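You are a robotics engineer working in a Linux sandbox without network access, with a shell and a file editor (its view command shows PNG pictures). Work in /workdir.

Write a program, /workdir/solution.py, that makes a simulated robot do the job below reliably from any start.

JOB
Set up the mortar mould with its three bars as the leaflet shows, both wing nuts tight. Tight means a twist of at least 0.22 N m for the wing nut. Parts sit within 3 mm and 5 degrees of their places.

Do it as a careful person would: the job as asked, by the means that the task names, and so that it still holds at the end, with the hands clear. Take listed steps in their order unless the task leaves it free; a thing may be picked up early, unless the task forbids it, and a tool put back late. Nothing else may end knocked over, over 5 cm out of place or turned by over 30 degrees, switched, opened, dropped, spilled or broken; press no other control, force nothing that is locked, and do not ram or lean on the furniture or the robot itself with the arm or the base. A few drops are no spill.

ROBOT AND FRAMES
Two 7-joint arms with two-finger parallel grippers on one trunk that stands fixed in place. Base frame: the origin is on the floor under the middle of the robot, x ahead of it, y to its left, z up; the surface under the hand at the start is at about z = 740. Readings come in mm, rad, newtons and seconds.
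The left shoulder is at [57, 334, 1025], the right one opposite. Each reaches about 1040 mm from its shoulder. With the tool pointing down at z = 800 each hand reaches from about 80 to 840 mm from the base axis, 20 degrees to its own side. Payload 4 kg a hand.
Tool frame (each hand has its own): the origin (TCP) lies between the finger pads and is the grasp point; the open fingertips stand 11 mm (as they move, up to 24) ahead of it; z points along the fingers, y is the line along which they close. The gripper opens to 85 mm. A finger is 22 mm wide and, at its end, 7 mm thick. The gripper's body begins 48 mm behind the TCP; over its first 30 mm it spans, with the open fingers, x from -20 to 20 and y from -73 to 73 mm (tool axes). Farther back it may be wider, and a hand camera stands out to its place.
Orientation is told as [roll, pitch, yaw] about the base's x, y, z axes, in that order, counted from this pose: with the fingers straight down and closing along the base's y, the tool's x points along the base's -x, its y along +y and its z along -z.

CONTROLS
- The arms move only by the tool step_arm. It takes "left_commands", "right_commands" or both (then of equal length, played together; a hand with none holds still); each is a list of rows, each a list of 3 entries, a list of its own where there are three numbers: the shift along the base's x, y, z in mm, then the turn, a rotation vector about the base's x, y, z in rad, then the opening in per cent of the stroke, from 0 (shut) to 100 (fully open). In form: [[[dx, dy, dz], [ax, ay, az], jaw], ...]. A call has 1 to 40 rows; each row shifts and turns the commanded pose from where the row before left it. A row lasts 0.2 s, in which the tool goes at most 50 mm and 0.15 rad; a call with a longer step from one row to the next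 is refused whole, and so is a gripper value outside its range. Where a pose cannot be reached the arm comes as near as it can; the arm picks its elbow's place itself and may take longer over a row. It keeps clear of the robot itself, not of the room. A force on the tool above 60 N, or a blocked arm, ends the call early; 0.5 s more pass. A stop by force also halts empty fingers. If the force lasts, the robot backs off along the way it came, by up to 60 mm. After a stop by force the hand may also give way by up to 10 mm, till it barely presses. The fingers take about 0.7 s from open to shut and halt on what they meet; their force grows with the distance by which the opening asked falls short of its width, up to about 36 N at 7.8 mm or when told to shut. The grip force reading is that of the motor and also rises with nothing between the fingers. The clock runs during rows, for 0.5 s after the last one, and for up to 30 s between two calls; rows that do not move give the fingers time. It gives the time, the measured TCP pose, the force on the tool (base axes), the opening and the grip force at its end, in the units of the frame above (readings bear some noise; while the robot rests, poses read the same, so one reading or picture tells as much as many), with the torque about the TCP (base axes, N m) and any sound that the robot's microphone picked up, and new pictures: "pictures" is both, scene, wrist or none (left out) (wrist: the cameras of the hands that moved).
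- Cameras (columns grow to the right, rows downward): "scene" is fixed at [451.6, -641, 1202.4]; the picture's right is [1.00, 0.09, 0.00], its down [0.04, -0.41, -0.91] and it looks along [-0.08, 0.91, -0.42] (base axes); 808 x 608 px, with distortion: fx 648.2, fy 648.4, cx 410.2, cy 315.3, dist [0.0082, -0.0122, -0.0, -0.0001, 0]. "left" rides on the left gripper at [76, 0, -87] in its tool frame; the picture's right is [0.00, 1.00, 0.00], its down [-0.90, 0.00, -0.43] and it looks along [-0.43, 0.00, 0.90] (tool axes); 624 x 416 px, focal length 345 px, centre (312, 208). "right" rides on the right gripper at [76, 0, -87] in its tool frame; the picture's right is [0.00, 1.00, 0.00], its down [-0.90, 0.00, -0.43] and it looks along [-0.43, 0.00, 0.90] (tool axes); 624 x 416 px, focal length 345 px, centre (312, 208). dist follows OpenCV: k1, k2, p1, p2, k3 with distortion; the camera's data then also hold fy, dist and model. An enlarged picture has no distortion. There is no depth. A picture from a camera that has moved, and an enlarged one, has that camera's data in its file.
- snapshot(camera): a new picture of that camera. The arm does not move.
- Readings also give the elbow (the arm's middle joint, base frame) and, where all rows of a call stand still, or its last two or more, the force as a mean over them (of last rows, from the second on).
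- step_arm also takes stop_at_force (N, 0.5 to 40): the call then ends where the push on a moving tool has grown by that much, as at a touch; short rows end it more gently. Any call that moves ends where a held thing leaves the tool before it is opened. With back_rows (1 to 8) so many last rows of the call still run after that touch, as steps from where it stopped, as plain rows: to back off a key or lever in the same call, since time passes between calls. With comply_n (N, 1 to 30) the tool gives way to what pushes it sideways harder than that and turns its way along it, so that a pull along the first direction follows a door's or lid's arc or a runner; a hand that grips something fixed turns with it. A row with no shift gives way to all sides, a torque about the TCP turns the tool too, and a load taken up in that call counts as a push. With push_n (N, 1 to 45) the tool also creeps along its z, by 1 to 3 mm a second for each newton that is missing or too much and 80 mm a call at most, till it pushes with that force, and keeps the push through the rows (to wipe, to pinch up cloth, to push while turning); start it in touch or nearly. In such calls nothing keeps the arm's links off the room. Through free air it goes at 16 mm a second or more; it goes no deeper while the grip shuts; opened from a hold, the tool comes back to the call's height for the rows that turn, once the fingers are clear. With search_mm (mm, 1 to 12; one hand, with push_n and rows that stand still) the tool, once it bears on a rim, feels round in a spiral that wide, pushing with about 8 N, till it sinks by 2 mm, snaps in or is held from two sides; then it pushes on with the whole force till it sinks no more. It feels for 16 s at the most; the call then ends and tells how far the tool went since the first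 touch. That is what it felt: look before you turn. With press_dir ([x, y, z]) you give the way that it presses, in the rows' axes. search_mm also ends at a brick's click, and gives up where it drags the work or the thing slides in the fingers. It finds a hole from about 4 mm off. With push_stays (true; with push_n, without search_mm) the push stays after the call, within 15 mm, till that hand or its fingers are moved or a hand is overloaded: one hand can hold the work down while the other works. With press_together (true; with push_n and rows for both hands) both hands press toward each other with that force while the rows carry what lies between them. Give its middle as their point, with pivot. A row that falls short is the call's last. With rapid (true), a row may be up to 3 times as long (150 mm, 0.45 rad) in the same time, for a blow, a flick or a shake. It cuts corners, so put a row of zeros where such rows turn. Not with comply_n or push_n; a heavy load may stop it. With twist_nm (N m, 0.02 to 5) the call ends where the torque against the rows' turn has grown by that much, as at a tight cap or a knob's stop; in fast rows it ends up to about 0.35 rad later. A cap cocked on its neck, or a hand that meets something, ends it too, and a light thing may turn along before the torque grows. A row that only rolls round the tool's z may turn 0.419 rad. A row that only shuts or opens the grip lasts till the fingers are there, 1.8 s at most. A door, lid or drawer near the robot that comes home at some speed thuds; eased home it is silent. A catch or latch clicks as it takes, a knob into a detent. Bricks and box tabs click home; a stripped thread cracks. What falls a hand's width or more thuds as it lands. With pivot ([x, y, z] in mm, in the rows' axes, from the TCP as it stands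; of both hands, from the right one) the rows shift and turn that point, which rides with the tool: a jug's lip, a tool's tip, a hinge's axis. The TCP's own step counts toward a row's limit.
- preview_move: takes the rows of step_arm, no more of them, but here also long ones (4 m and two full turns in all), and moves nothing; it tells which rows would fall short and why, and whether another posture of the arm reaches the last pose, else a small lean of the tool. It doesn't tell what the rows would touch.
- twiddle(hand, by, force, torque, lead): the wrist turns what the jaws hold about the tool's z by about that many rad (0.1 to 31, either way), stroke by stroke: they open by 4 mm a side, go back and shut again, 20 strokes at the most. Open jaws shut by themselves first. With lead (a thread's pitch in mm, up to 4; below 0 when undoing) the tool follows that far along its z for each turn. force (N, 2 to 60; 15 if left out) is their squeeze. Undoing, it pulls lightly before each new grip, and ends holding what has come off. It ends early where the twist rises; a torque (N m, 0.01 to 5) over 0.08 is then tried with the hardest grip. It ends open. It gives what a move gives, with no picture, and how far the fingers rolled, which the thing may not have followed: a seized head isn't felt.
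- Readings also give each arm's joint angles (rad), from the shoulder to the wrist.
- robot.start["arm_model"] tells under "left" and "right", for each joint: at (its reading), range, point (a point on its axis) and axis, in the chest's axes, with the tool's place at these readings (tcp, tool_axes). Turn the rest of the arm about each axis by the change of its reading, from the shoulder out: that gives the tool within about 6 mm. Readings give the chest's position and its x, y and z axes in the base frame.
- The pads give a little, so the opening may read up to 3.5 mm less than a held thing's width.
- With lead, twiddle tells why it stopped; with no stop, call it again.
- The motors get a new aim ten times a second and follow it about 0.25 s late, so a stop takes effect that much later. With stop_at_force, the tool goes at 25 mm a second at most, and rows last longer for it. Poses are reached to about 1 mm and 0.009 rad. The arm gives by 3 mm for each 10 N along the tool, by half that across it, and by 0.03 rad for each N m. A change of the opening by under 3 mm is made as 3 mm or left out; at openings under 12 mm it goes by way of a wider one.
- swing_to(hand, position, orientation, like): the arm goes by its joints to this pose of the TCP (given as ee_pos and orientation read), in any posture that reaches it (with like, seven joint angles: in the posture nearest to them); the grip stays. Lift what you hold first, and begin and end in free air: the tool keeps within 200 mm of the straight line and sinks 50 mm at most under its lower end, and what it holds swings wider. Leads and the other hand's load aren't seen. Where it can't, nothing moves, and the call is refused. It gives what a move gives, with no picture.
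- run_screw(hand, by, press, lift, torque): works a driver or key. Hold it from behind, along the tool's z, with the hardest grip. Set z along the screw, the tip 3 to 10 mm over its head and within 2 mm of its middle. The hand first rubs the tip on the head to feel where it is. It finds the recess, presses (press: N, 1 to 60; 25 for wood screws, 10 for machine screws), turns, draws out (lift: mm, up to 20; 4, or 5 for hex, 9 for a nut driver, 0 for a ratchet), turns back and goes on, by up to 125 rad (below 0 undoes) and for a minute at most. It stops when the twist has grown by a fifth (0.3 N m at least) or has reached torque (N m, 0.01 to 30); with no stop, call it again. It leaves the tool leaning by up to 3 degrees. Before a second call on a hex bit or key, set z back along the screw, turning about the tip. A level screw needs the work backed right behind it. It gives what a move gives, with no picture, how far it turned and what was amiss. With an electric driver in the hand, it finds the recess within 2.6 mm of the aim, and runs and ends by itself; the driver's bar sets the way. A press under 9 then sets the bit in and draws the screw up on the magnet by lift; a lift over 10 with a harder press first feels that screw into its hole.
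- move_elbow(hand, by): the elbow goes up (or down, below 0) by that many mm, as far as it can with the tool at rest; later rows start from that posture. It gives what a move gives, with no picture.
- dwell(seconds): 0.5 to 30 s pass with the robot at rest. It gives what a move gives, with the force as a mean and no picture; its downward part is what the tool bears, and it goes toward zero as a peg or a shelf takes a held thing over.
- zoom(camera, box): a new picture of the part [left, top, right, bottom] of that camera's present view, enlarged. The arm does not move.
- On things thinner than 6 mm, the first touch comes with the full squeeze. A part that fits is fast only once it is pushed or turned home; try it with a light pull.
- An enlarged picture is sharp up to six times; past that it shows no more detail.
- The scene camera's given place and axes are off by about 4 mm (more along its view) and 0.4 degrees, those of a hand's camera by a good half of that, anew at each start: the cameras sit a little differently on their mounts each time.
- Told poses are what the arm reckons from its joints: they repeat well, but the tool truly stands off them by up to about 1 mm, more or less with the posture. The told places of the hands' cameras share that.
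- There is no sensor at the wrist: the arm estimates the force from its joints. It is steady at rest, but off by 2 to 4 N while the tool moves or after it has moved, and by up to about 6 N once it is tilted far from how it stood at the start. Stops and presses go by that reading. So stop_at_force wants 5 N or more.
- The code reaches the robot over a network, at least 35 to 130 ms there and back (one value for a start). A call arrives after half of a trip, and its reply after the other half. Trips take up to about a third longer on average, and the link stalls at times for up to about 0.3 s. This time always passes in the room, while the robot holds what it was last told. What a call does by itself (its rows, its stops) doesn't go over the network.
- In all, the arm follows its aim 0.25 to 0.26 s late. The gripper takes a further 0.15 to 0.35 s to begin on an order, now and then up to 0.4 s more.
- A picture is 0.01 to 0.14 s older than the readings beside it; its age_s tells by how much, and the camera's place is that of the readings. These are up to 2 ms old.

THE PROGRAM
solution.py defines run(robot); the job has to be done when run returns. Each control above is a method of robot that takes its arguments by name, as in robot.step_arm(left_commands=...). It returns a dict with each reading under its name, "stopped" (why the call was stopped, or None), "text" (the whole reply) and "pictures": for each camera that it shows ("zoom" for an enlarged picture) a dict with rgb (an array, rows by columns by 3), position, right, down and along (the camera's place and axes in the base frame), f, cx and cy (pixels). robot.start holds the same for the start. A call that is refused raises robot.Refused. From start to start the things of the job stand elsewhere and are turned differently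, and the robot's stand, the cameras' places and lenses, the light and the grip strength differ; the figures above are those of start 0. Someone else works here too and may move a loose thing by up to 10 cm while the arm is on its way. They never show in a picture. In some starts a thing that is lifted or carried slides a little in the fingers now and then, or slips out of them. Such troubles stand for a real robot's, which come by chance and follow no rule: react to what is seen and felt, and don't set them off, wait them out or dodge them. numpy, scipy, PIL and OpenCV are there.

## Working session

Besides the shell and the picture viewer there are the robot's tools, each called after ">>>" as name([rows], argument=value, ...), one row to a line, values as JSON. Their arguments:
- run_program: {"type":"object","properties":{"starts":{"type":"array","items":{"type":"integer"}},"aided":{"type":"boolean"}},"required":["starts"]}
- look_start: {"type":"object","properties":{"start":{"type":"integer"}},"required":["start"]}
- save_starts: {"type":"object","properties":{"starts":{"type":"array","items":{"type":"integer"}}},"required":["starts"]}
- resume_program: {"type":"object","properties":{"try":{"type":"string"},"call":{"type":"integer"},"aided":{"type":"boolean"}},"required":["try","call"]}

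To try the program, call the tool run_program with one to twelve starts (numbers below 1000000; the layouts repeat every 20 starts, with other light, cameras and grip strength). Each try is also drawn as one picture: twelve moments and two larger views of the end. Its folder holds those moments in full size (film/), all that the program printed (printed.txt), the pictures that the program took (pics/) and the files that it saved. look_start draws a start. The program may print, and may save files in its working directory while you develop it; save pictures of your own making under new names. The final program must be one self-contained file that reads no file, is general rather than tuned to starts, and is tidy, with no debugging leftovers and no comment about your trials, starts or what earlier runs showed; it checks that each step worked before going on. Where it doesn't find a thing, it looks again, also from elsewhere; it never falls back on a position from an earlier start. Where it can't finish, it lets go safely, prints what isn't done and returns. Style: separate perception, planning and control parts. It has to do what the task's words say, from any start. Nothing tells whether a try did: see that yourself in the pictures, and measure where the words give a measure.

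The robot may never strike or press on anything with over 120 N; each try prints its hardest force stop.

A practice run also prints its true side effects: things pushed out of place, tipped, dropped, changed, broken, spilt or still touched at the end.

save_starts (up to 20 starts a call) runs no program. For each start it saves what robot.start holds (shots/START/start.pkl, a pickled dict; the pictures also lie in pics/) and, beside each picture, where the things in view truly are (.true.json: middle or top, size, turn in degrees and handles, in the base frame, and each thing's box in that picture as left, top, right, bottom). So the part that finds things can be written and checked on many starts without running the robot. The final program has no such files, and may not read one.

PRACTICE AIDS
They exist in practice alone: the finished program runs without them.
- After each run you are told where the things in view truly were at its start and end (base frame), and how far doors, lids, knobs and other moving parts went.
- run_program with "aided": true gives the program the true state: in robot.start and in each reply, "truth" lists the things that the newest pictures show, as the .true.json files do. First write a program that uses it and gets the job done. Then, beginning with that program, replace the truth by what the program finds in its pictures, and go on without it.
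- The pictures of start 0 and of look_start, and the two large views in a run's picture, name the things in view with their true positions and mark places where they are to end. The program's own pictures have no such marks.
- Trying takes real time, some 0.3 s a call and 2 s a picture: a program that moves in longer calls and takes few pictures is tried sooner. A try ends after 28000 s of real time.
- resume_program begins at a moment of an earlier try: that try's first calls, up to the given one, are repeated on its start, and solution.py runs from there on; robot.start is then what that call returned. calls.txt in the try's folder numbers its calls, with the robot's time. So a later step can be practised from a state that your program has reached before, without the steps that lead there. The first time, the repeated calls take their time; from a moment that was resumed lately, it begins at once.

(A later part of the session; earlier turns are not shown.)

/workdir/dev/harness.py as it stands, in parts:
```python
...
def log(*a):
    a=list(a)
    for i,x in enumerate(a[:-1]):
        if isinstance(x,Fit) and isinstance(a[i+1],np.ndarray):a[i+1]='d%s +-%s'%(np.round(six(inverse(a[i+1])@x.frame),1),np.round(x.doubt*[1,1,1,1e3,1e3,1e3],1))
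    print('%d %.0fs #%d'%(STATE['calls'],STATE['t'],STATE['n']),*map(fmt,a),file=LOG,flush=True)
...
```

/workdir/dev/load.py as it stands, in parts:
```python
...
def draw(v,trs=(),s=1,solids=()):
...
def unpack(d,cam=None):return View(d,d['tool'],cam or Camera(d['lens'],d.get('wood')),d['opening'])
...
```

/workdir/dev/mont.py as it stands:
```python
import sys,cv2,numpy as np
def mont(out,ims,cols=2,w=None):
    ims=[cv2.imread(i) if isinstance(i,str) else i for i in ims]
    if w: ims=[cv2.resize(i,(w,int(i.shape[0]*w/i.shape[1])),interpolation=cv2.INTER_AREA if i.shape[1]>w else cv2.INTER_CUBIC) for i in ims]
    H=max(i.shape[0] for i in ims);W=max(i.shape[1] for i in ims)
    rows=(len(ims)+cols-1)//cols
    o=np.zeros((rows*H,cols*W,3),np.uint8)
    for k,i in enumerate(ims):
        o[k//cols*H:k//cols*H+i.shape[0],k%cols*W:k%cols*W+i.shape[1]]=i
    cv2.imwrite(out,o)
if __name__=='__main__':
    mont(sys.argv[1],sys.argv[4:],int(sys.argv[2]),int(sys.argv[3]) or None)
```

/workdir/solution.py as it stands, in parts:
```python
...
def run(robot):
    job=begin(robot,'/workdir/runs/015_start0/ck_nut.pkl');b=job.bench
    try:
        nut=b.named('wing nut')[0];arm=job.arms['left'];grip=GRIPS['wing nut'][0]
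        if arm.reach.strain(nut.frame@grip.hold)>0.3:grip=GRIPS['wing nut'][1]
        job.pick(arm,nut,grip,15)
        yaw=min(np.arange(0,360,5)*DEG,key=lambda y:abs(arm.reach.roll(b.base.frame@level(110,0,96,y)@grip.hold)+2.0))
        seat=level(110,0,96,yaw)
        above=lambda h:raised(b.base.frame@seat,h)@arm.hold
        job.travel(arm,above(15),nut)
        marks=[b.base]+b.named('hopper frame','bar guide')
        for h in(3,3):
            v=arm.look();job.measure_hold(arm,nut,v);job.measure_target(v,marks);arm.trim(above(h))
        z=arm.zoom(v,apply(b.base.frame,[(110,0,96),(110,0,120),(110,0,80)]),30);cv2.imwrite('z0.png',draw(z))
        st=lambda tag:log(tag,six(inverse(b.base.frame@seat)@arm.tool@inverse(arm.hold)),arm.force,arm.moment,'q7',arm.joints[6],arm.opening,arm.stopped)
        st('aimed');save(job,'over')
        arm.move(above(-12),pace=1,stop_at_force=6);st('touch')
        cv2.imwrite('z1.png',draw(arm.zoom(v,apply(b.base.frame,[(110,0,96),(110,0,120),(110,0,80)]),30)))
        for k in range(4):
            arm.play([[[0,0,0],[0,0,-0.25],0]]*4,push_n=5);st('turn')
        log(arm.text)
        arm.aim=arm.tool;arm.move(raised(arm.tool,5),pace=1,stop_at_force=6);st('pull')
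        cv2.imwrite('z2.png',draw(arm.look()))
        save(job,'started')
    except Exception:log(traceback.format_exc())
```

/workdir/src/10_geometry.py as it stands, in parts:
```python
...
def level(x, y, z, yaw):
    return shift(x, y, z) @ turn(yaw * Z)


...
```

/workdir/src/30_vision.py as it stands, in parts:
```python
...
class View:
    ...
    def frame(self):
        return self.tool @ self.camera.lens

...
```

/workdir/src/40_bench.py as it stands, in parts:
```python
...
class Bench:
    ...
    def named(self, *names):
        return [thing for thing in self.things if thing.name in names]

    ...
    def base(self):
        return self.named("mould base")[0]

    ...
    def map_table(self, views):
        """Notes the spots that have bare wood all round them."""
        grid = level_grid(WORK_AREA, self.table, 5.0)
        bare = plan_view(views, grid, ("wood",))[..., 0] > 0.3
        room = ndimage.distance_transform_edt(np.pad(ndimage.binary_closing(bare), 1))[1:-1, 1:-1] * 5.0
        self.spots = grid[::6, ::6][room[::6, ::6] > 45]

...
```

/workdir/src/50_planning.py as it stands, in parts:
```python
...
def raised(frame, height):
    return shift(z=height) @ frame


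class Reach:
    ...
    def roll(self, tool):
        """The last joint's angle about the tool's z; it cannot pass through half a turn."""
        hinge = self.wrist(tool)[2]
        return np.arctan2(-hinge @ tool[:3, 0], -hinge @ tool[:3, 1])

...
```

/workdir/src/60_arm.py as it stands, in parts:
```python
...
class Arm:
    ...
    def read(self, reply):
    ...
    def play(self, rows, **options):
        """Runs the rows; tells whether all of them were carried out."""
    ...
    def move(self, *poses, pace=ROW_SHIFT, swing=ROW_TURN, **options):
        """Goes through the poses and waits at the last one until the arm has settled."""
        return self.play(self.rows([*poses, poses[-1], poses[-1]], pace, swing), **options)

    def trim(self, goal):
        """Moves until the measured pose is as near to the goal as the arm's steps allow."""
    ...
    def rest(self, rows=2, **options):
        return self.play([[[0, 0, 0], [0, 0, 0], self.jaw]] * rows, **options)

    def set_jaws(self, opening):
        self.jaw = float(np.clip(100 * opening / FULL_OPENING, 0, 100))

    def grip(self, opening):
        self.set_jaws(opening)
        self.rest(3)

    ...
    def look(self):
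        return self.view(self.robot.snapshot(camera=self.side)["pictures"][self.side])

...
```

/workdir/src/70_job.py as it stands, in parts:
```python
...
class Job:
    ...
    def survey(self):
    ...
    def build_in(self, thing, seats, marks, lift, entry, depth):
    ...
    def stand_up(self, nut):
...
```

View /workdir/pics/a.png

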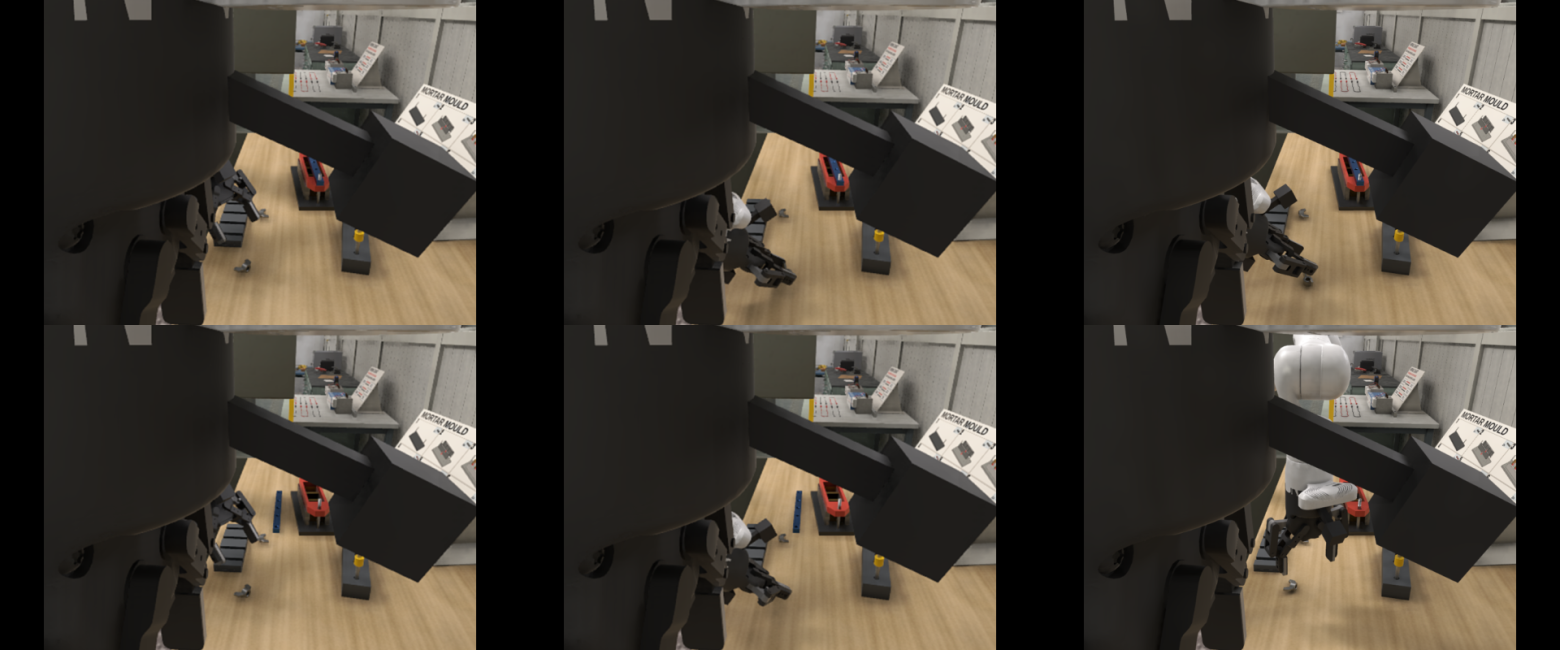

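```bash
cd /workdir; python3 - <<'E'
p='solution.py';s=open(p).read()
s=s.replace("015_start0/ck_nut.pkl","013_start0/ck_dividers.pkl").replace('''        nut=b.named('wing nut')[0];''','''        V=[unpack(d) for d in pickle.load(open('/workdir/runs/011_start0/survey.pkl','rb'))];b.map_table(V)
        marks=[b.base]+b.named('wall')
        job.build_in(b.named('hopper frame')[0],[level(0,0,52,yaw) for yaw in(0,np.pi)],marks,15,44,44)
        job.build_in(b.named('bar guide')[0],[level(0,0,68,yaw) for yaw in(0,np.pi)],[b.base]+b.named('hopper frame'),15,28,28)
        job.stand_up(b.named('wing nut')[0]);log('=====')
        nut=b.named('wing nut')[0];''')
open(p,'w').write(s)
E
```

```text
(no output)
```

>>> resume_program(try="runs/013_start0", call=127)

```text
start 0: the program ran to its end; ended at 340 s after 72 calls; force stops 0; side effects: bm nut1 is still touched; picture: runs/017_start0/film.png
truly, at the start (base frame, mm): mould base middle [516.0, 250.0, 788.0], turned -84.0 degrees; grooved wall middle [373.0, 548.0, 760.0], turned -71.0 degrees; grooved wall middle [444.0, 570.0, 760.0], turned -94.0 degrees; brass divider middle [323.0, 109.0, 766.0], turned -89.0 degrees; brass divider middle [324.0, 65.0, 766.0], turned -89.0 degrees; brass divider middle [324.0, 21.0, 766.0], turned -89.0 degrees; brass divider middle [325.0, -23.0, 766.0], turned -89.0 degrees; red hopper frame middle [610.0, 574.0, 748.0], turned -88.0 degrees; blue bar guide middle [419.0, 248.0, 746.0], turned -90.0 degrees; black collared bar middle [595.0, -29.0, 788.0], turned -97.0 degrees; yellow collared bar middle [588.0, -83.0, 788.0], turned -97.0 degrees; black collared bar middle [602.0, 26.0, 788.0], turned -97.0 degrees; wing nut middle [391.0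, 83.0, 748.0], turned 108.0 degrees; wing nut middle [370.0, -115.0, 748.0], turned -126.0 degrees; bar holder middle [595.0, -29.0, 756.0], turned -97.0 degrees; leaflet middle [825.0, 236.0, 873.0], turned -81.0 degrees
truly, at the end (base frame, mm): mould base middle [516.0, 250.0, 788.0], turned -84.0 degrees; grooved wall middle [490.0, 248.0, 772.0], turned -85.0 degrees; grooved wall middle [542.0, 253.0, 772.0], turned 96.0 degrees; brass divider middle [509.0, 322.0, 772.0], turned -85.0 degrees; brass divider middle [514.0, 274.0, 772.0], turned -84.0 degrees; brass divider middle [519.0, 227.0, 772.0], turned -85.0 degrees; brass divider middle [523.0, 178.0, 772.0], turned -84.0 degrees; red hopper frame middle [516.0, 250.0, 800.0], turned -84.0 degrees; blue bar guide middle [516.0, 250.0, 814.0], turned -84.0 degrees; black collared bar middle [595.0, -29.0, 788.0], turned -97.0 degrees; yellow collared bar middle [588.0, -83.0, 788.0], turned -97.0 degrees; wing nut middle [391.0, 83.0, 748.0], turned 108.0 degrees; wing nut middle [506.0, 360.0, 837.0], turned 42.0 degrees; leaflet middle [825.0, 236.0, 873.0], turned -81.0 degrees; divider holder middle [324.0, 43.0, 749.0], turned -89.0 degrees; bar holder middle [595.0, -29.0, 756.0], turned -97.0 degrees
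```

```bash
cd /workdir; ./lg | sed -n '/=====/,$p'; d=$(ls -d runs/* | tail -1); python3 dev/mont.py pics/a.png 3 520 $d/dbg/{021,024,025}.jpg $d/z?.png
```

```text
176 299s #19 =====
178 305s #20 pick wing nut sup 0.78 n195 d[-0.1 -0.4 -1. -0. 0. 12.7] +-[0.2 0.4 1. 2. 2. 8.9]
180 307s #21 pick wing nut sup 0.81 n179 d[ 0.9 0.3 -1.1 -0.1 -0. -8.8] +-[0.2 0.4 0.8 2. 2. 6.6]
182 311s #21 gripped 16.80 36.20 [0.6 1.6 1.9] [-0.22 0.08 0.15]
183 313s #21 lifted 16.80 35.80 [ 3.2 1.3 -0.2] [-0.13 0.44 0.02] None
185 321s #22 hold wing nut sup 0.83 n156 d[ 0.4 -0. 0.4 -0.2 -29. 0.9] +-[ 0.4 0.1 0.6 3.8 16. 3.1]
185 321s #23 target 3 sup 0.81 n393 d[-0.7 -0.2 -0.9 0.6 0.2 -0.1] +-[0.1 0.1 0.3 1.5 1.5 1.2]
188 323s #24 hold wing nut sup 0.79 n167 d[-0.1 0.1 -0.1 0.1 8.9 0.5] +-[ 0.4 0.1 0.6 3.8 11. 3.2]
188 323s #25 target 3 sup 0.83 n373 d[ 0.2 0.2 0.1 0.6 -0. -0.5] +-[0.1 0.1 0.3 1.4 1.5 1.2]
191 326s #25 aimed [ 0.07 0.48 3.25 -0.36 1.45 -0.87] [0.4 1.5 0.1] [-0.09 -0.11 0.01] q7 -2.21 16.80 None
191 326s #25 checkpoint over
192 330s #25 touch [ 0.63 0.07 -8.95 -0.36 1.45 -0.87] [0.5 2.4 1.5] [-0.32 -0.01 -0.01] q7 -2.22 16.80 TOUCH@16
194 332s #25 turn [ 0.01 -0.56 -9.25 -7.49 6.55 -999.72] [-2.6 1.9 4.3] [-0.04 0.23 0.12] q7 -1.34 16.80 None
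195 334s #25 turn [ -0.73 -0.8 -9.46 -12.01 2.47 -1993.95] [-2.8 4.4 3.2] [ 0.11 0.32 -0.01] q7 -0.41 16.80 None
196 336s #25 turn [ -1.49 -0.06 -9.56 -17.91 6.44 -2995.93] [-0.9 7.2 6.3] [0. 0.01 0.18] q7 0.54 16.80 None
197 338s #25 turn [ -1.02 0.83 -9.76 14.19 -3.67 2289.09] [5.3 5. 0.9] [-0.03 0.13 0.16] q7 1.49 16.80 None
197 338s #25 time: 337.9
left_ee_pos: [507.1, 361.2, 852.9]
left_orientation: [0.0, 0.01, 0.723]
left_ft_force: [5.3, 5.0, 0.9]
left_moment: [-0.03, 0.13, 0.16]
left_opening: 16.8
left_finger_force: 36.2
left_joint angles: [-0.796, 1.189, -1.534, 1.747, 1.189, 1.471, 1.494]
left_elbow: [322.9, 615.1, 1187.0]
right_ee_pos: [398.5, -560.5, 1060.1]
right_orientation: [0.002, 0.0, 3.141]
right_ft_force: [-1.2, -1.5, -1.6]
right_moment: [0.11, 0.03, -0.19]
right_opening: 85.3
right_finger_force: 0.1
right_joint angles: [-0.38, 0.243, 0.286, 1.539, -0.068, 1.368, 0.672]
right_elbow: [152.9, -372.9, 1432.9]
left joints allow a turn about the tool's z of: [1.571, -6.283]
chest position: [-0.1, 0.2, 1024.8]
chest axes: [[1.0, 0.0, 0.0], [0.0, 1.0, -0.0001], [0.0, 0.0001, 1.0]]
198 340s #25 pull [ -0.91 0.78 -9.76 8.54 -3.85 2283.14] [0.9 0.6 0.7] [-0.18 0.04 0.13] q7 1.50 16.80 TOUCH@5
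199 340s #25 checkpoint started
```

```bash
cd /workdir; python3 - <<'E'
p='solution.py';s=open(p).read()
a=s.index("        log(arm.text)");b=s.index("    except")
s=s[:a]+'''        roll=lambda a,n:[[[0,0,0],[0,0,-a/n],arm.jaw]]*n
        for k in range(16):
            z=arm.tool[2,3]
            arm.set_jaws(48);arm.play(roll(0,1)+roll(-np.pi,8))
            g=arm.tool.copy();g[:2,3]=(b.base.frame@seat)[:2,3];g[2,3]=h0-0.3 if k else z;h0=g[2,3]-0.325
            arm.trim(g)
            arm.set_jaws(0);arm.play(roll(0,1));st('regrip')
            ok=arm.play(roll(np.pi,10),twist_nm=0.4);st('stroke')
            if not ok:break
        log(arm.text[:300])
        arm.rest(6);st('rest')
        for k in range(10):
            arm.play(roll(0.05,1)+roll(0,5));st('more');log([l for l in arm.text.split('\\n') if 'sound' in l or 'heard' in l])
        cv2.imwrite('z2.png',draw(arm.look()))
        arm.grip(48);arm.rest(6);st('open')
        arm.move(raised(arm.aim,40));cv2.imwrite('z3.png',draw(arm.look()))
'''+s[b:]
open(p,'w').write(s)
E
```

```text
(no output)
```

>>> resume_program(try="runs/013_start0", call=127)

```text
start 0: the program ran to its end; ended at 226 s after 10 calls; force stops 0; side effects: none; picture: runs/018_start0/film.png
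truly, at the start (base frame, mm): mould base middle [516.0, 250.0, 788.0], turned -84.0 degrees; grooved wall middle [373.0, 548.0, 760.0], turned -71.0 degrees; grooved wall middle [444.0, 570.0, 760.0], turned -94.0 degrees; brass divider middle [323.0, 109.0, 766.0], turned -89.0 degrees; brass divider middle [324.0, 65.0, 766.0], turned -89.0 degrees; brass divider middle [324.0, 21.0, 766.0], turned -89.0 degrees; brass divider middle [325.0, -23.0, 766.0], turned -89.0 degrees; red hopper frame middle [610.0, 574.0, 748.0], turned -88.0 degrees; blue bar guide middle [419.0, 248.0, 746.0], turned -90.0 degrees; black collared bar middle [595.0, -29.0, 788.0], turned -97.0 degrees; yellow collared bar middle [588.0, -83.0, 788.0], turned -97.0 degrees; black collared bar middle [602.0, 26.0, 788.0], turned -97.0 degrees; wing nut middle [391.0, 83.0, 748.0], turned 108.0 degrees; wing nut middle [370.0, -115.0, 748.0], turned -126.0 degrees; bar holder middle [595.0, -29.0, 756.0], turned -97.0 degrees; leaflet middle [825.0, 236.0, 873.0], turned -81.0 degrees
truly, at the end (base frame, mm): mould base middle [516.0, 250.0, 788.0], turned -84.0 degrees; grooved wall middle [490.0, 248.0, 772.0], turned -85.0 degrees; grooved wall middle [542.0, 253.0, 772.0], turned 96.0 degrees; brass divider middle [509.0, 322.0, 772.0], turned -85.0 degrees; brass divider middle [514.0, 275.0, 772.0], turned -84.0 degrees; brass divider middle [519.0, 227.0, 772.0], turned -85.0 degrees; brass divider middle [523.0, 178.0, 772.0], turned -84.0 degrees; red hopper frame middle [615.0, 574.0, 748.0], turned -89.0 degrees; blue bar guide middle [419.0, 248.0, 746.0], turned -90.0 degrees; yellow collared bar middle [588.0, -83.0, 788.0], turned -97.0 degrees; wing nut middle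 [391.0, 83.0, 748.0], turned 108.0 degrees; wing nut middle [370.0, -115.0, 748.0], turned -126.0 degrees; leaflet middle [825.0, 236.0, 873.0], turned -81.0 degrees
```

```bash
cd /workdir; ./lg | sed -n '/checkpoint over/,$p' | grep -v '\[\]$'; d=$(ls -d runs/* | tail -1); python3 dev/mont.py pics/a.png 3 520 $d/dbg/{024,025}.jpg $d/z?.png
```

```text
[ WARN:0@0.006] global loadsave.cpp:275 findDecoder imread_('runs/018_start0/dbg/024.jpg'): can't open/read file: check file path/integrity
[ WARN:0@0.006] global loadsave.cpp:275 findDecoder imread_('runs/018_start0/dbg/025.jpg'): can't open/read file: check file path/integrity
[ WARN:0@0.006] global loadsave.cpp:275 findDecoder imread_('runs/018_start0/z?.png'): can't open/read file: check file path/integrity
Traceback (most recent call last):
  File "/workdir/dev/mont.py", line 12, in <module>
    mont(sys.argv[1],sys.argv[4:],int(sys.argv[2]),int(sys.argv[3]) or None)
    ~~~~^^^^^^^^^^^^^^^^^^^^^^^^^^^^^^^^^^^^^^^^^^^^^^^^^^^^^^^^^^^^^^^^^^^^
  File "/workdir/dev/mont.py", line 4, in mont
    if w: ims=[cv2.resize(i,(w,int(i.shape[0]*w/i.shape[1])),interpolation=cv2.INTER_AREA if i.shape[1]>w else cv2.INTER_CUBIC) for i in ims]
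                                   ^^^^^^^
AttributeError: 'NoneType' object has no attribute 'shape'
```

View /workdir/pics/a.png

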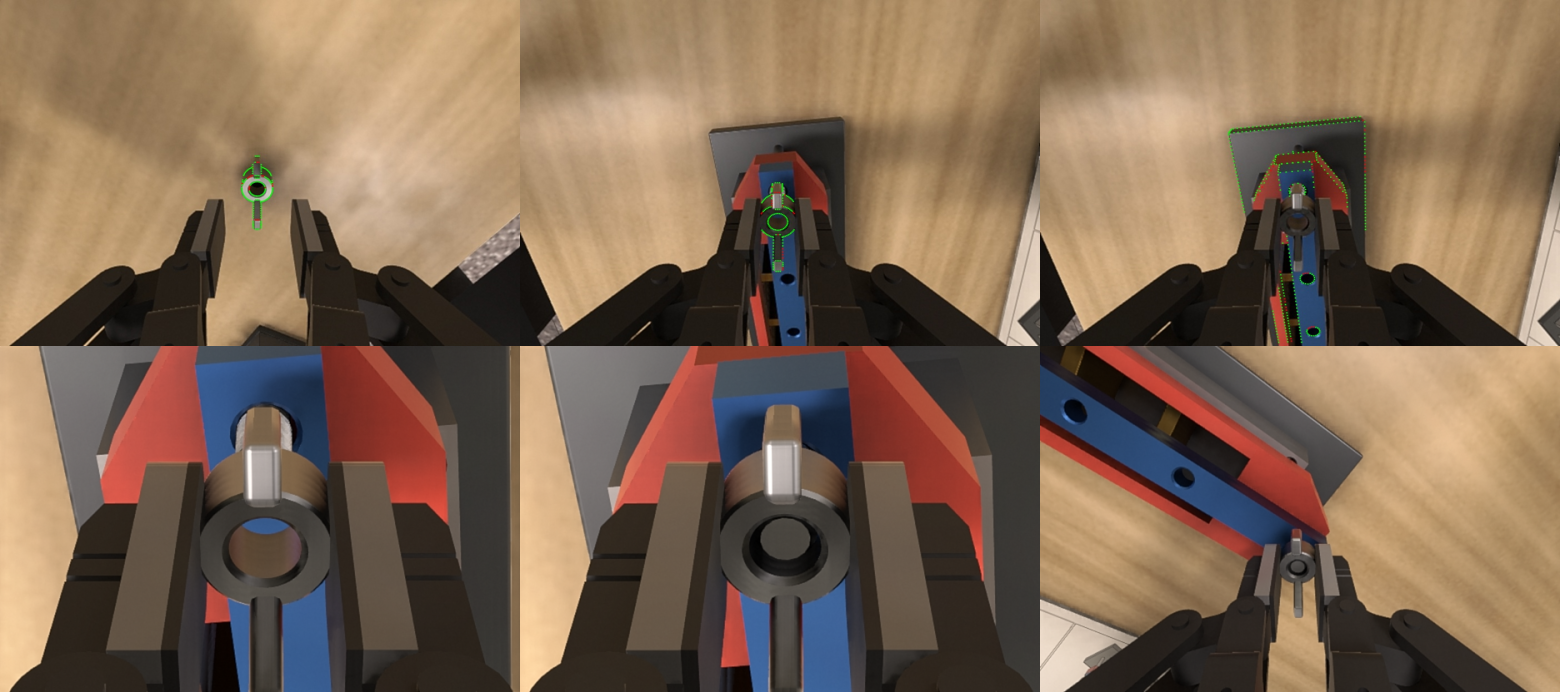

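```bash
cd /workdir && ./lg runs/018_start0; cat runs/018_start0/calls.txt | tail -15; cat runs/018_start0/printed.txt | tail -20; wc -l src/*.py dev/*.py
```

```text
129 212s #0 plan hopper frame left 0.00 [0.0 0.0 24.0 | 180.0 0.0 180.0]
131 217s #1 pick hopper frame sup 0.90 n393 d[ 0.1 0. -0.2 0. 1.4 -0.8] +-[0. 0.1 0.2 1.6 1.9 0.9]
133 218s #2 pick hopper frame sup 0.92 n377 d[-0.1 0. 0.3 -0. 0.9 0.2] +-[0. 0.1 0.1 1.3 1.9 0.7]
135 223s #2 gripped 56.00 35.50 [ 1.2 -0.3 1.1] [0.27 0.02 0.24]
136 224s #2 lifted 56.00 35.40 [ 1.5 1.6 -3.7] [-0.12 0.22 -0.21] None
137 226s #2 ! step_arm stopped in row 5 (left hand): the held thing left the tool; the commanded pose is now the measured one []
137 226s #2 Traceback (most recent call last):
 File "solution.py", line 7, in run
 job.build_in(b.named('hopper frame')[0],[level(0,0,52,yaw) for yaw in(0,np.pi)],marks,15,44,44)
 ~~~~~~~~~~~~^^^^^^^^^^^^^^^^^^^^^^^^^^^^^^^^^^^^^^^^^^^^^^^^^^^^^^^^^^^^^^^^^^^^^^^^^^^^^^^^^^^
 File "/workdir/src/70_job.py", line 122, in build_in
 self.travel(arm, above(entry + 14), thing)
 ~~~~~~~~~~~^^^^^^^^^^^^^^^^^^^^^^^^^^^^^^^
 File "/workdir/src/70_job.py", line 56, in travel
 self.travel_alone(arm, goal, load)
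 ~~~~~~~~~~~~~~~~~^^^^^^^^^^^^^^^^^
 File "/workdir/src/70_job.py", line 63, in travel_alone
 raise Setback(f"the {arm.side} arm found no way: {arm.stopped}")
<run_path>.Setback: the left arm found no way: stopped in row 5 (left hand): the held thing left the tool; the commanded pose is now the measured one

123 206.8 s step_arm
124 208.4 s step_arm
125 209.1 s step_arm
126 210.4 s step_arm
127 210.5 s snapshot
128 211.3 s step_arm
129 212.1 s step_arm
130 216.9 s step_arm
131 217.0 s snapshot
132 218.4 s step_arm
133 218.4 s snapshot
134 220.6 s step_arm
135 222.7 s step_arm
136 224.0 s step_arm
137 225.6 s step_arm
  124 src/10_geometry.py
  141 src/20_shapes.py
  124 src/25_models.py
  192 src/30_vision.py
  120 src/35_search.py
  117 src/40_bench.py
  215 src/50_planning.py
   92 src/60_arm.py
  178 src/70_job.py
   48 dev/harness.py
   52 dev/lib0.py
   32 dev/load.py
   29 dev/meas.py
   12 dev/mont.py
 1476 total
```

```bash
cd /workdir && cat src/10_geometry.py src/20_shapes.py src/25_models.py
```

```text
"""Sets up the mortar mould: walls, dividers, hopper frame, bar guide, wing nuts and bars.

Lengths are in mm, angles in rad and poses are 4x4 matrices in the robot's base frame.
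"""
import itertools
from dataclasses import dataclass, field
from functools import cached_property, lru_cache

import cv2
import numpy as np
from scipy import ndimage
from scipy.spatial import ConvexHull
from scipy.spatial.transform import Rotation

# ======================================================================================
# Geometry
# ======================================================================================

X, Y, Z = np.eye(3)
DEG = np.pi / 180


def pose(position=(0, 0, 0), axes=None):
    result = np.eye(4)
    result[:3, 3] = position
    if axes is not None:
        result[:3, :3] = axes
    return result


def shift(x=0.0, y=0.0, z=0.0):
    return pose((x, y, z))


def turn(vector):
    return pose(axes=Rotation.from_rotvec(vector).as_matrix())


def level(x, y, z, yaw):
    return shift(x, y, z) @ turn(yaw * Z)


def nudge(six):
    """The pose of a shift (first three numbers) and a rotation vector (last three)."""
    return shift(*six[:3]) @ turn(six[3:6])


def about(point, motion):
    """The motion, taken about the given point instead of the origin."""
    return pose(point) @ motion @ pose(-np.asarray(point, float))


def inverse(frame):
    return pose(-frame[:3, :3].T @ frame[:3, 3], frame[:3, :3].T)


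def apply(frame, points):
    return np.asarray(points, float) @ frame[:3, :3].T + frame[:3, 3]


def place_of(frame):
    return frame[:3, 3].copy()


def yaw_of(frame):
    return np.arctan2(frame[1, 0], frame[0, 0])


def turn_between(first, second):
    return Rotation.from_matrix(second[:3, :3] @ first[:3, :3].T).as_rotvec()


def angle_between(first, second):
    return np.linalg.norm(turn_between(first, second))


def distance(first, second):
    return np.linalg.norm(first[:3, 3] - second[:3, 3])


def wrap(angle, period=2 * np.pi):
    return (angle + period / 2) % period - period / 2


def unit(vectors):
    vectors = np.asarray(vectors, float)
    return vectors / np.maximum(np.linalg.norm(vectors, axis=-1, keepdims=True), 1e-9)


class Solid:
    """A convex body, given by its corners."""

    def __init__(self, corners, planes=None):
        self.corners = np.asarray(corners, float)
        if planes is None:
            planes = np.unique(ConvexHull(self.corners).equations.round(5), axis=0)
        self.planes = planes

    def moved(self, frame):
        return Solid(apply(frame, self.corners), self.planes @ inverse(frame))

    def gap(self, points):
        """How far the points are outside (a lower bound; below 0 inside)."""
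        return (points @ self.planes[:, :3].T + self.planes[:, 3]).max(axis=-1)

    def hides(self, eye, points, margin):
        """Which lines from the eye to the points pass through the body, grown by the margin."""
        start = self.planes[:, :3] @ eye + self.planes[:, 3] - margin
        slope = (points - eye) @ self.planes[:, :3].T
        slope[np.abs(slope) < 1e-9] = 1e-9
        cut = -start / slope
        enters = np.where(slope < 0, cut, 0.0).max(axis=1)
        leaves = np.where(slope > 0, cut, 1.0).min(axis=1)
        return enters < leaves


def block(xs, ys, zs):
    return Solid(list(itertools.product(xs, ys, zs)))


def rectangle(half_x, half_y, x=0.0, y=0.0):
    return [(x - half_x, y - half_y), (x + half_x, y - half_y),
            (x + half_x, y + half_y), (x - half_x, y + half_y)]


# ======================================================================================
# Models of the parts and of the gripper
# ======================================================================================


class Shape:
    """A thing's visible edges, as points along them, and the solids that it is made of.

    Each edge point has a tangent and the two faces that meet there, each as its normal and as
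    the way across it to the next edge. Round flanks give an outline that depends on the view.
    """

    def __init__(self, name, spacing=3.0):
        self.name, self.spacing = name, spacing
        self.edges = np.zeros((0, 6, 3))
        self.tags = np.zeros(0, "U8")
        self.flanks, self.solids = [], []

    def _add(self, tag, *columns):
        rows = np.stack(np.broadcast_arrays(*columns), axis=1)
        self.edges = np.concatenate([self.edges, rows])
        self.tags = np.concatenate([self.tags, [tag] * len(rows)])

    def _line(self, tag, start, end, *faces):
        length = np.linalg.norm(end - start)
        count = max(2, round(length / self.spacing))
        inset = min(1.2, 0.35 * length) / length
        along = np.linspace(inset, 1 - inset, count)[:, None]
        self._add(tag, start + along * (end - start), (end - start) / length, *faces)

    def mark(self, start, end, normal):
        """A line drawn on a face."""
        start, end = np.array(start, float), np.array(end, float)
        across = 6.0 * unit(np.cross(normal, end - start))
        self._line("mark", start, end, normal, across, normal, across)

    def prism(self, outline, low, high, tag="side", solid=True, across=6.0, frame=np.eye(4)):
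        """An outline (anticlockwise round the material) drawn out along the frame's z."""
        ring = apply(frame, [(x, y, low) for x, y in outline])
        up = frame[:3, 2]
        rise = (high - low) * up
        for before, start, end in zip(np.roll(ring, 1, 0), ring, np.roll(ring, -1, 0)):
            out = unit(np.cross(end - start, up))
            self._line(tag, start + rise, end + rise, up, -across * out, out, -rise)
            self._line("foot", start, end, -up, -across * out, out, rise)
            if np.cross(start - before, end - start) @ up > 0:
                self._line("corner", start, start + rise, out, end - start,
                           unit(np.cross(start - before, up)), before - start)
        if solid:
            self.solids.append(Solid(np.vstack([ring, ring + rise])))
        return self

    def _spokes(self, radius, frame):
        count = max(12, round(4 * np.pi * radius / self.spacing))
        angles = (np.arange(count) + 0.5) * 2 * np.pi / count
        return np.outer(np.cos(angles), frame[:3, 0]) + np.outer(np.sin(angles), frame[:3, 1])

    def hole(self, centre, radius, facing=1, tag="hole", frame=np.eye(4)):
        """The mouth of a hole in a face that looks up (1) or down (-1) the frame's z."""
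        out, normal = self._spokes(radius, frame), facing * frame[:3, 2]
        self._add(tag, apply(frame, centre) + radius * out, np.cross(normal, out),
                  normal, 6.0 * out, normal, 6.0 * out)
        return self

    def rod(self, centre, low, high, radius, top_radius=None, rims=(True, True), tag="rod",
            frame=np.eye(4)):
        """A cylinder or cut cone along the frame's z, with or without its two rims as edges."""
        up = frame[:3, 2]
        ends = apply(frame, [(*centre, low), (*centre, high)])
        radii = (radius, top_radius or radius)
        corners = []
        for end, size, facing, is_edge in zip(ends, radii, (-1, 1), rims):
            out = self._spokes(size, frame)
            if is_edge:
                self._add(tag + "rim", end + size * out, np.cross(up, out), facing * up,
                          -size * out, out, -facing * (high - low) * up)
            corners.append(end + size * self._spokes(0, frame))
        self.flanks.append((ends, radii, tag))
        self.solids.append(Solid(np.vstack(corners)))
        return self

    def outline(self, eye, pixel):
        """Points, tangents and tags of the edges that face the eye and stand clear of others.

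        pixel is the angle that one pixel of the picture spans.
        """
        point, tangent, *faces = self.edges.transpose(1, 0, 2)
        reach = np.linalg.norm(eye - point, axis=1)
        sight = (eye - point) / reach[:, None]
        sideways = unit(np.cross(tangent, sight))
        seen, crowded = np.zeros(len(point), bool), np.zeros(len(point), bool)
        for normal, across in (faces[:2], faces[2:]):
            facing = np.sum(normal * sight, axis=1) > 0
            width = np.abs(np.sum(across * sideways, axis=1)) / (reach * pixel)
            seen |= facing
            crowded |= facing & (width > 0.5) & (width < 2.5)
        keep = seen & ~crowded & (np.abs(np.sum(tangent * sight, axis=1)) < 0.95)
        points, tangents, tags = [point[keep]], [tangent[keep]], list(self.tags[keep])
        for ends, radii, tag in self.flanks:
            axis, length = unit(ends[1] - ends[0]), np.linalg.norm(ends[1] - ends[0])
            away = eye - ends[0]
            height, off_axis = away @ axis, away - (away @ axis) * axis
            spread = np.linalg.norm(off_axis)
            lean = (radii[0] + (radii[1] - radii[0]) * height / length) / max(spread, 1e-6)
            count = min(round(length / self.spacing) + 1,
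                        int(length * spread / (away @ away) / pixel / 2.5))
            if abs(lean) > 0.7 or count < 1:
                continue
            along = ((np.arange(count) + 1) / (count + 1))[:, None]
            for side in (-1, 1):
                out = lean * off_axis + side * np.sqrt(1 - lean ** 2) * np.cross(axis, off_axis)
                low, high = ends + np.outer(radii, unit(out))
                points.append(low + along * (high - low))
                tangents.append(np.tile(unit(high - low), (count, 1)))
                tags += [tag] * count
        return np.vstack(points), np.vstack(tangents), np.array(tags)

    def solids_at(self, frame):
        return [solid.moved(frame) for solid in self.solids]

    def join(self, other, frame):
        """Takes in another shape that stands at that pose."""
        edges = other.edges @ frame[:3, :3].T
        edges[:, 0] += frame[:3, 3]
        self.edges = np.concatenate([self.edges, edges])
        self.tags = np.concatenate([self.tags, other.tags])
        self.flanks += [(apply(frame, ends), radii, tag) for ends, radii, tag in other.flanks]
        self.solids += other.solids_at(frame)
        return self

    @cached_property
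    def skin(self):
        """Points on the surface, close enough to each other to test for collisions."""
        points = [self.edges[::2, 0]] + [solid.corners for solid in self.solids]
        for ends, radii, _ in self.flanks:
            rings = np.linspace(*ends, 2 + int(np.linalg.norm(ends[1] - ends[0]) / 6))
            spokes = np.linalg.svd((ends[1] - ends[0])[None])[2][1:]
            points += [rings + side * radii[0] * spoke for spoke in spokes for side in (-1, 1)]
        return np.vstack(points)


# A part's frame has its origin under its middle, x along its length and z up as it is built in.
PLATE_TOP, WALL_TOP, FRAME_TOP, GUIDE_TOP, STUD_TOP = 12.0, 52.0, 68.0, 80.0, 96.0
STUD_X, PIN_X, PIN_Y, PIN_TOP = 110.0, 86.0, 26.0, 24.0
GROOVES = (-72.0, -24.0, 24.0, 72.0)
BAR_HOLES = (-48.0, 0.0, 48.0)
COLLAR_LOW, COLLAR_HIGH = 58.0, 76.0
RACK_SLOTS, HOLDER_HOLES, HOLDER_FLOOR = (-66.0, -22.0, 22.0, 66.0), (-55.0, 0.0, 55.0), 6.0
WING = [(7.0, 2.6), (18.1, 8.4), (19.8, 20.3), (13.0, 21.2), (6.7, 11.2)]
BOSS_RADIUS, BOSS_HEIGHT = 8.4, 11.2
THREAD_PITCH = 1.25


def base_shape():
    shape = Shape("mould base").prism(rectangle(128, 50), 0, PLATE_TOP)
    for end in (-1, 1):
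        stud = (end * STUD_X, 0)
        shape.rod(stud, PLATE_TOP, STUD_TOP - 1, 3.95, rims=(False, False), tag="stud")
        shape.rod(stud, STUD_TOP - 1, STUD_TOP, 3.9, 3.1, rims=(False, True), tag="stud")
        for side in (-1, 1):
            pin = (end * PIN_X, side * PIN_Y)
            shape.rod(pin, PLATE_TOP, PIN_TOP - 4, 3, rims=(False, False), tag="pin")
            shape.rod(pin, PIN_TOP - 4, PIN_TOP, 3, 1.75, rims=(False, True), tag="pin")
    return shape


def wall_shape():
    """The grooves are on the side of positive y."""
    outline = [(-94, -6), (94, -6), (94, 6)]
    for x in GROOVES[::-1]:
        outline += [(x + 4.25, 6), (x + 4.25, 2), (x - 4.25, 2), (x - 4.25, 6)]
    shape = Shape("wall", 2.0).prism(outline + [(-94, 6)], 0, 40)
    for end in (-1, 1):
        shape.hole((end * PIN_X, 0, 39.8), 3.3).hole((end * PIN_X, 0, 0.2), 3.3, facing=-1)
    return shape


def frame_shape():
    half = [(98, -28), (122, -12), (122, 12), (98, 28)]
    shape = Shape("hopper frame").prism(half + [(-x, -y) for x, y in half], 0, 16, solid=False)
    shape.prism(rectangle(68, 21)[::-1], 0, 16, tag="window", solid=False)
    for end in (-1, 1):
        shape.hole((end * STUD_X, 0, 15.2), 4.5).hole((end * STUD_X, 0, 0.8), 4.5, facing=-1)
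        shape.solids.append(block((-68, 68), (21 * end, 28 * end), (0, 16)))
        shape.solids.append(Solid([(end * x, y, z) for x, y in half + [(68, 28), (68, -28)]
                                   for z in (0, 15.3)]))
    return shape


def guide_shape():
    shape = Shape("bar guide").prism(rectangle(122, 9), 0, 12, solid=False)
    shape.solids.append(block((-122, 122), (-9, 9), (0, 11.3)))
    for x in (-STUD_X, *BAR_HOLES, STUD_X):
        shape.hole((x, 0, 11.2), 4.5).hole((x, 0, 0.8), 4.5, facing=-1)
    return shape


def bar_shape(name):
    shape = Shape(name, 2.0).rod((0, 0), 0, COLLAR_LOW, 3.8, rims=(True, False), tag="shank")
    shape.rod((0, 0), COLLAR_LOW + 0.5, COLLAR_HIGH - 0.5, 8.4, tag="collar")
    return shape.rod((0, 0), COLLAR_HIGH - 0.5, 83.6, 4.0, rims=(False, True), tag="head")


def nut_shape():
    """The wings stand along x."""
    shape = Shape("wing nut", 1.5).rod((0, 0), 0.2, BOSS_HEIGHT - 0.2, BOSS_RADIUS, tag="boss")
    shape.hole((0, 0, BOSS_HEIGHT - 0.2), 4.4).hole((0, 0, 0.2), 4.4, facing=-1)
    for yaw in (0, np.pi):
        shape.prism(WING, -2.1, 2.1, tag="wing", frame=turn(yaw * Z) @ turn(90 * DEG * X))
    return shape


def rack_shape():
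    shape = Shape("divider holder").prism(rectangle(90, 30), 0, 18, solid=False)
    shape.solids.append(block((-90, 90), (-30, 30), (0, 18)))
    return shape


BASE, WALL, FRAME, GUIDE, NUT = base_shape(), wall_shape(), frame_shape(), guide_shape(), nut_shape()
DIVIDER = Shape("divider", 2.0).prism(rectangle(3.85, 23.35), 0.1, 39.9)
BLACK_BAR, YELLOW_BAR = bar_shape("black bar"), bar_shape("yellow bar")
RACK, HOLDER = rack_shape(), Shape("bar holder").prism(rectangle(77, 26), 0, 32)

LEAFLET = Shape("leaflet", 8.0).prism([(0, 0), (193, 0), (153, 265)], -210, 210,
                                      frame=pose(axes=np.column_stack([Y, Z, X])))

FULL_OPENING = 85.0


def fingertip(opening):
    """How far the fingertips stand ahead of the TCP."""
    return np.sqrt(57.5 ** 2 - (opening / 2 - 5.6) ** 2) - 33.0


def pads_shape(opening):
    """The edges of the finger pads that the hand's own camera sees, in the tool frame."""
    shape, tip = Shape("pads", 1.5), fingertip(opening)
    for side in (-1, 1):
        face = side * opening / 2
        for y in (face + side * 1.4, face + side * 6.6):
            shape.mark((11, y, tip - 36), (11, y, tip - 4), X)
        shape.mark((-11, face, tip - 34), (-11, face, tip - 5), -side * Y)
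        shape.mark((-7, face, tip), (7, face, tip), -side * Y)
    return shape


def finger_solids(opening):
    """The fingers and their links in the tool frame."""
    face, tip = opening / 2, fingertip(opening)
    sections = (
        (11.0, [(face, tip), (face + 7.5, tip), (face, tip - 38), (face + 13, tip - 24),
                (face + 14, tip - 38)]),
        (13.5, [(face + 2, tip - 38), (face + 15, tip - 33), (face + 31, tip - 47),
                (face + 31, tip - 56), (face + 2, tip - 50)]),
        (19.5, [(face + 1.5, tip - 41), (face + 12, tip - 41), (face + 30, tip - 54),
                (min(face + 58, 70), -80), (8, -80)]))
    return [Solid([(x, side * y, z) for x in (-half, half) for y, z in section])
            for side in (-1, 1) for half, section in sections]


PALM = block((-38, 38), (-38, 38), (-150, -68))
WRIST_SOLIDS = [PALM, block((-46, 46), (-46, 46), (-350, -150)),
                block((30, 102), (-24, 24), (-130, -70)), block((0, 85), (-48, 48), (-215, -155))]
```

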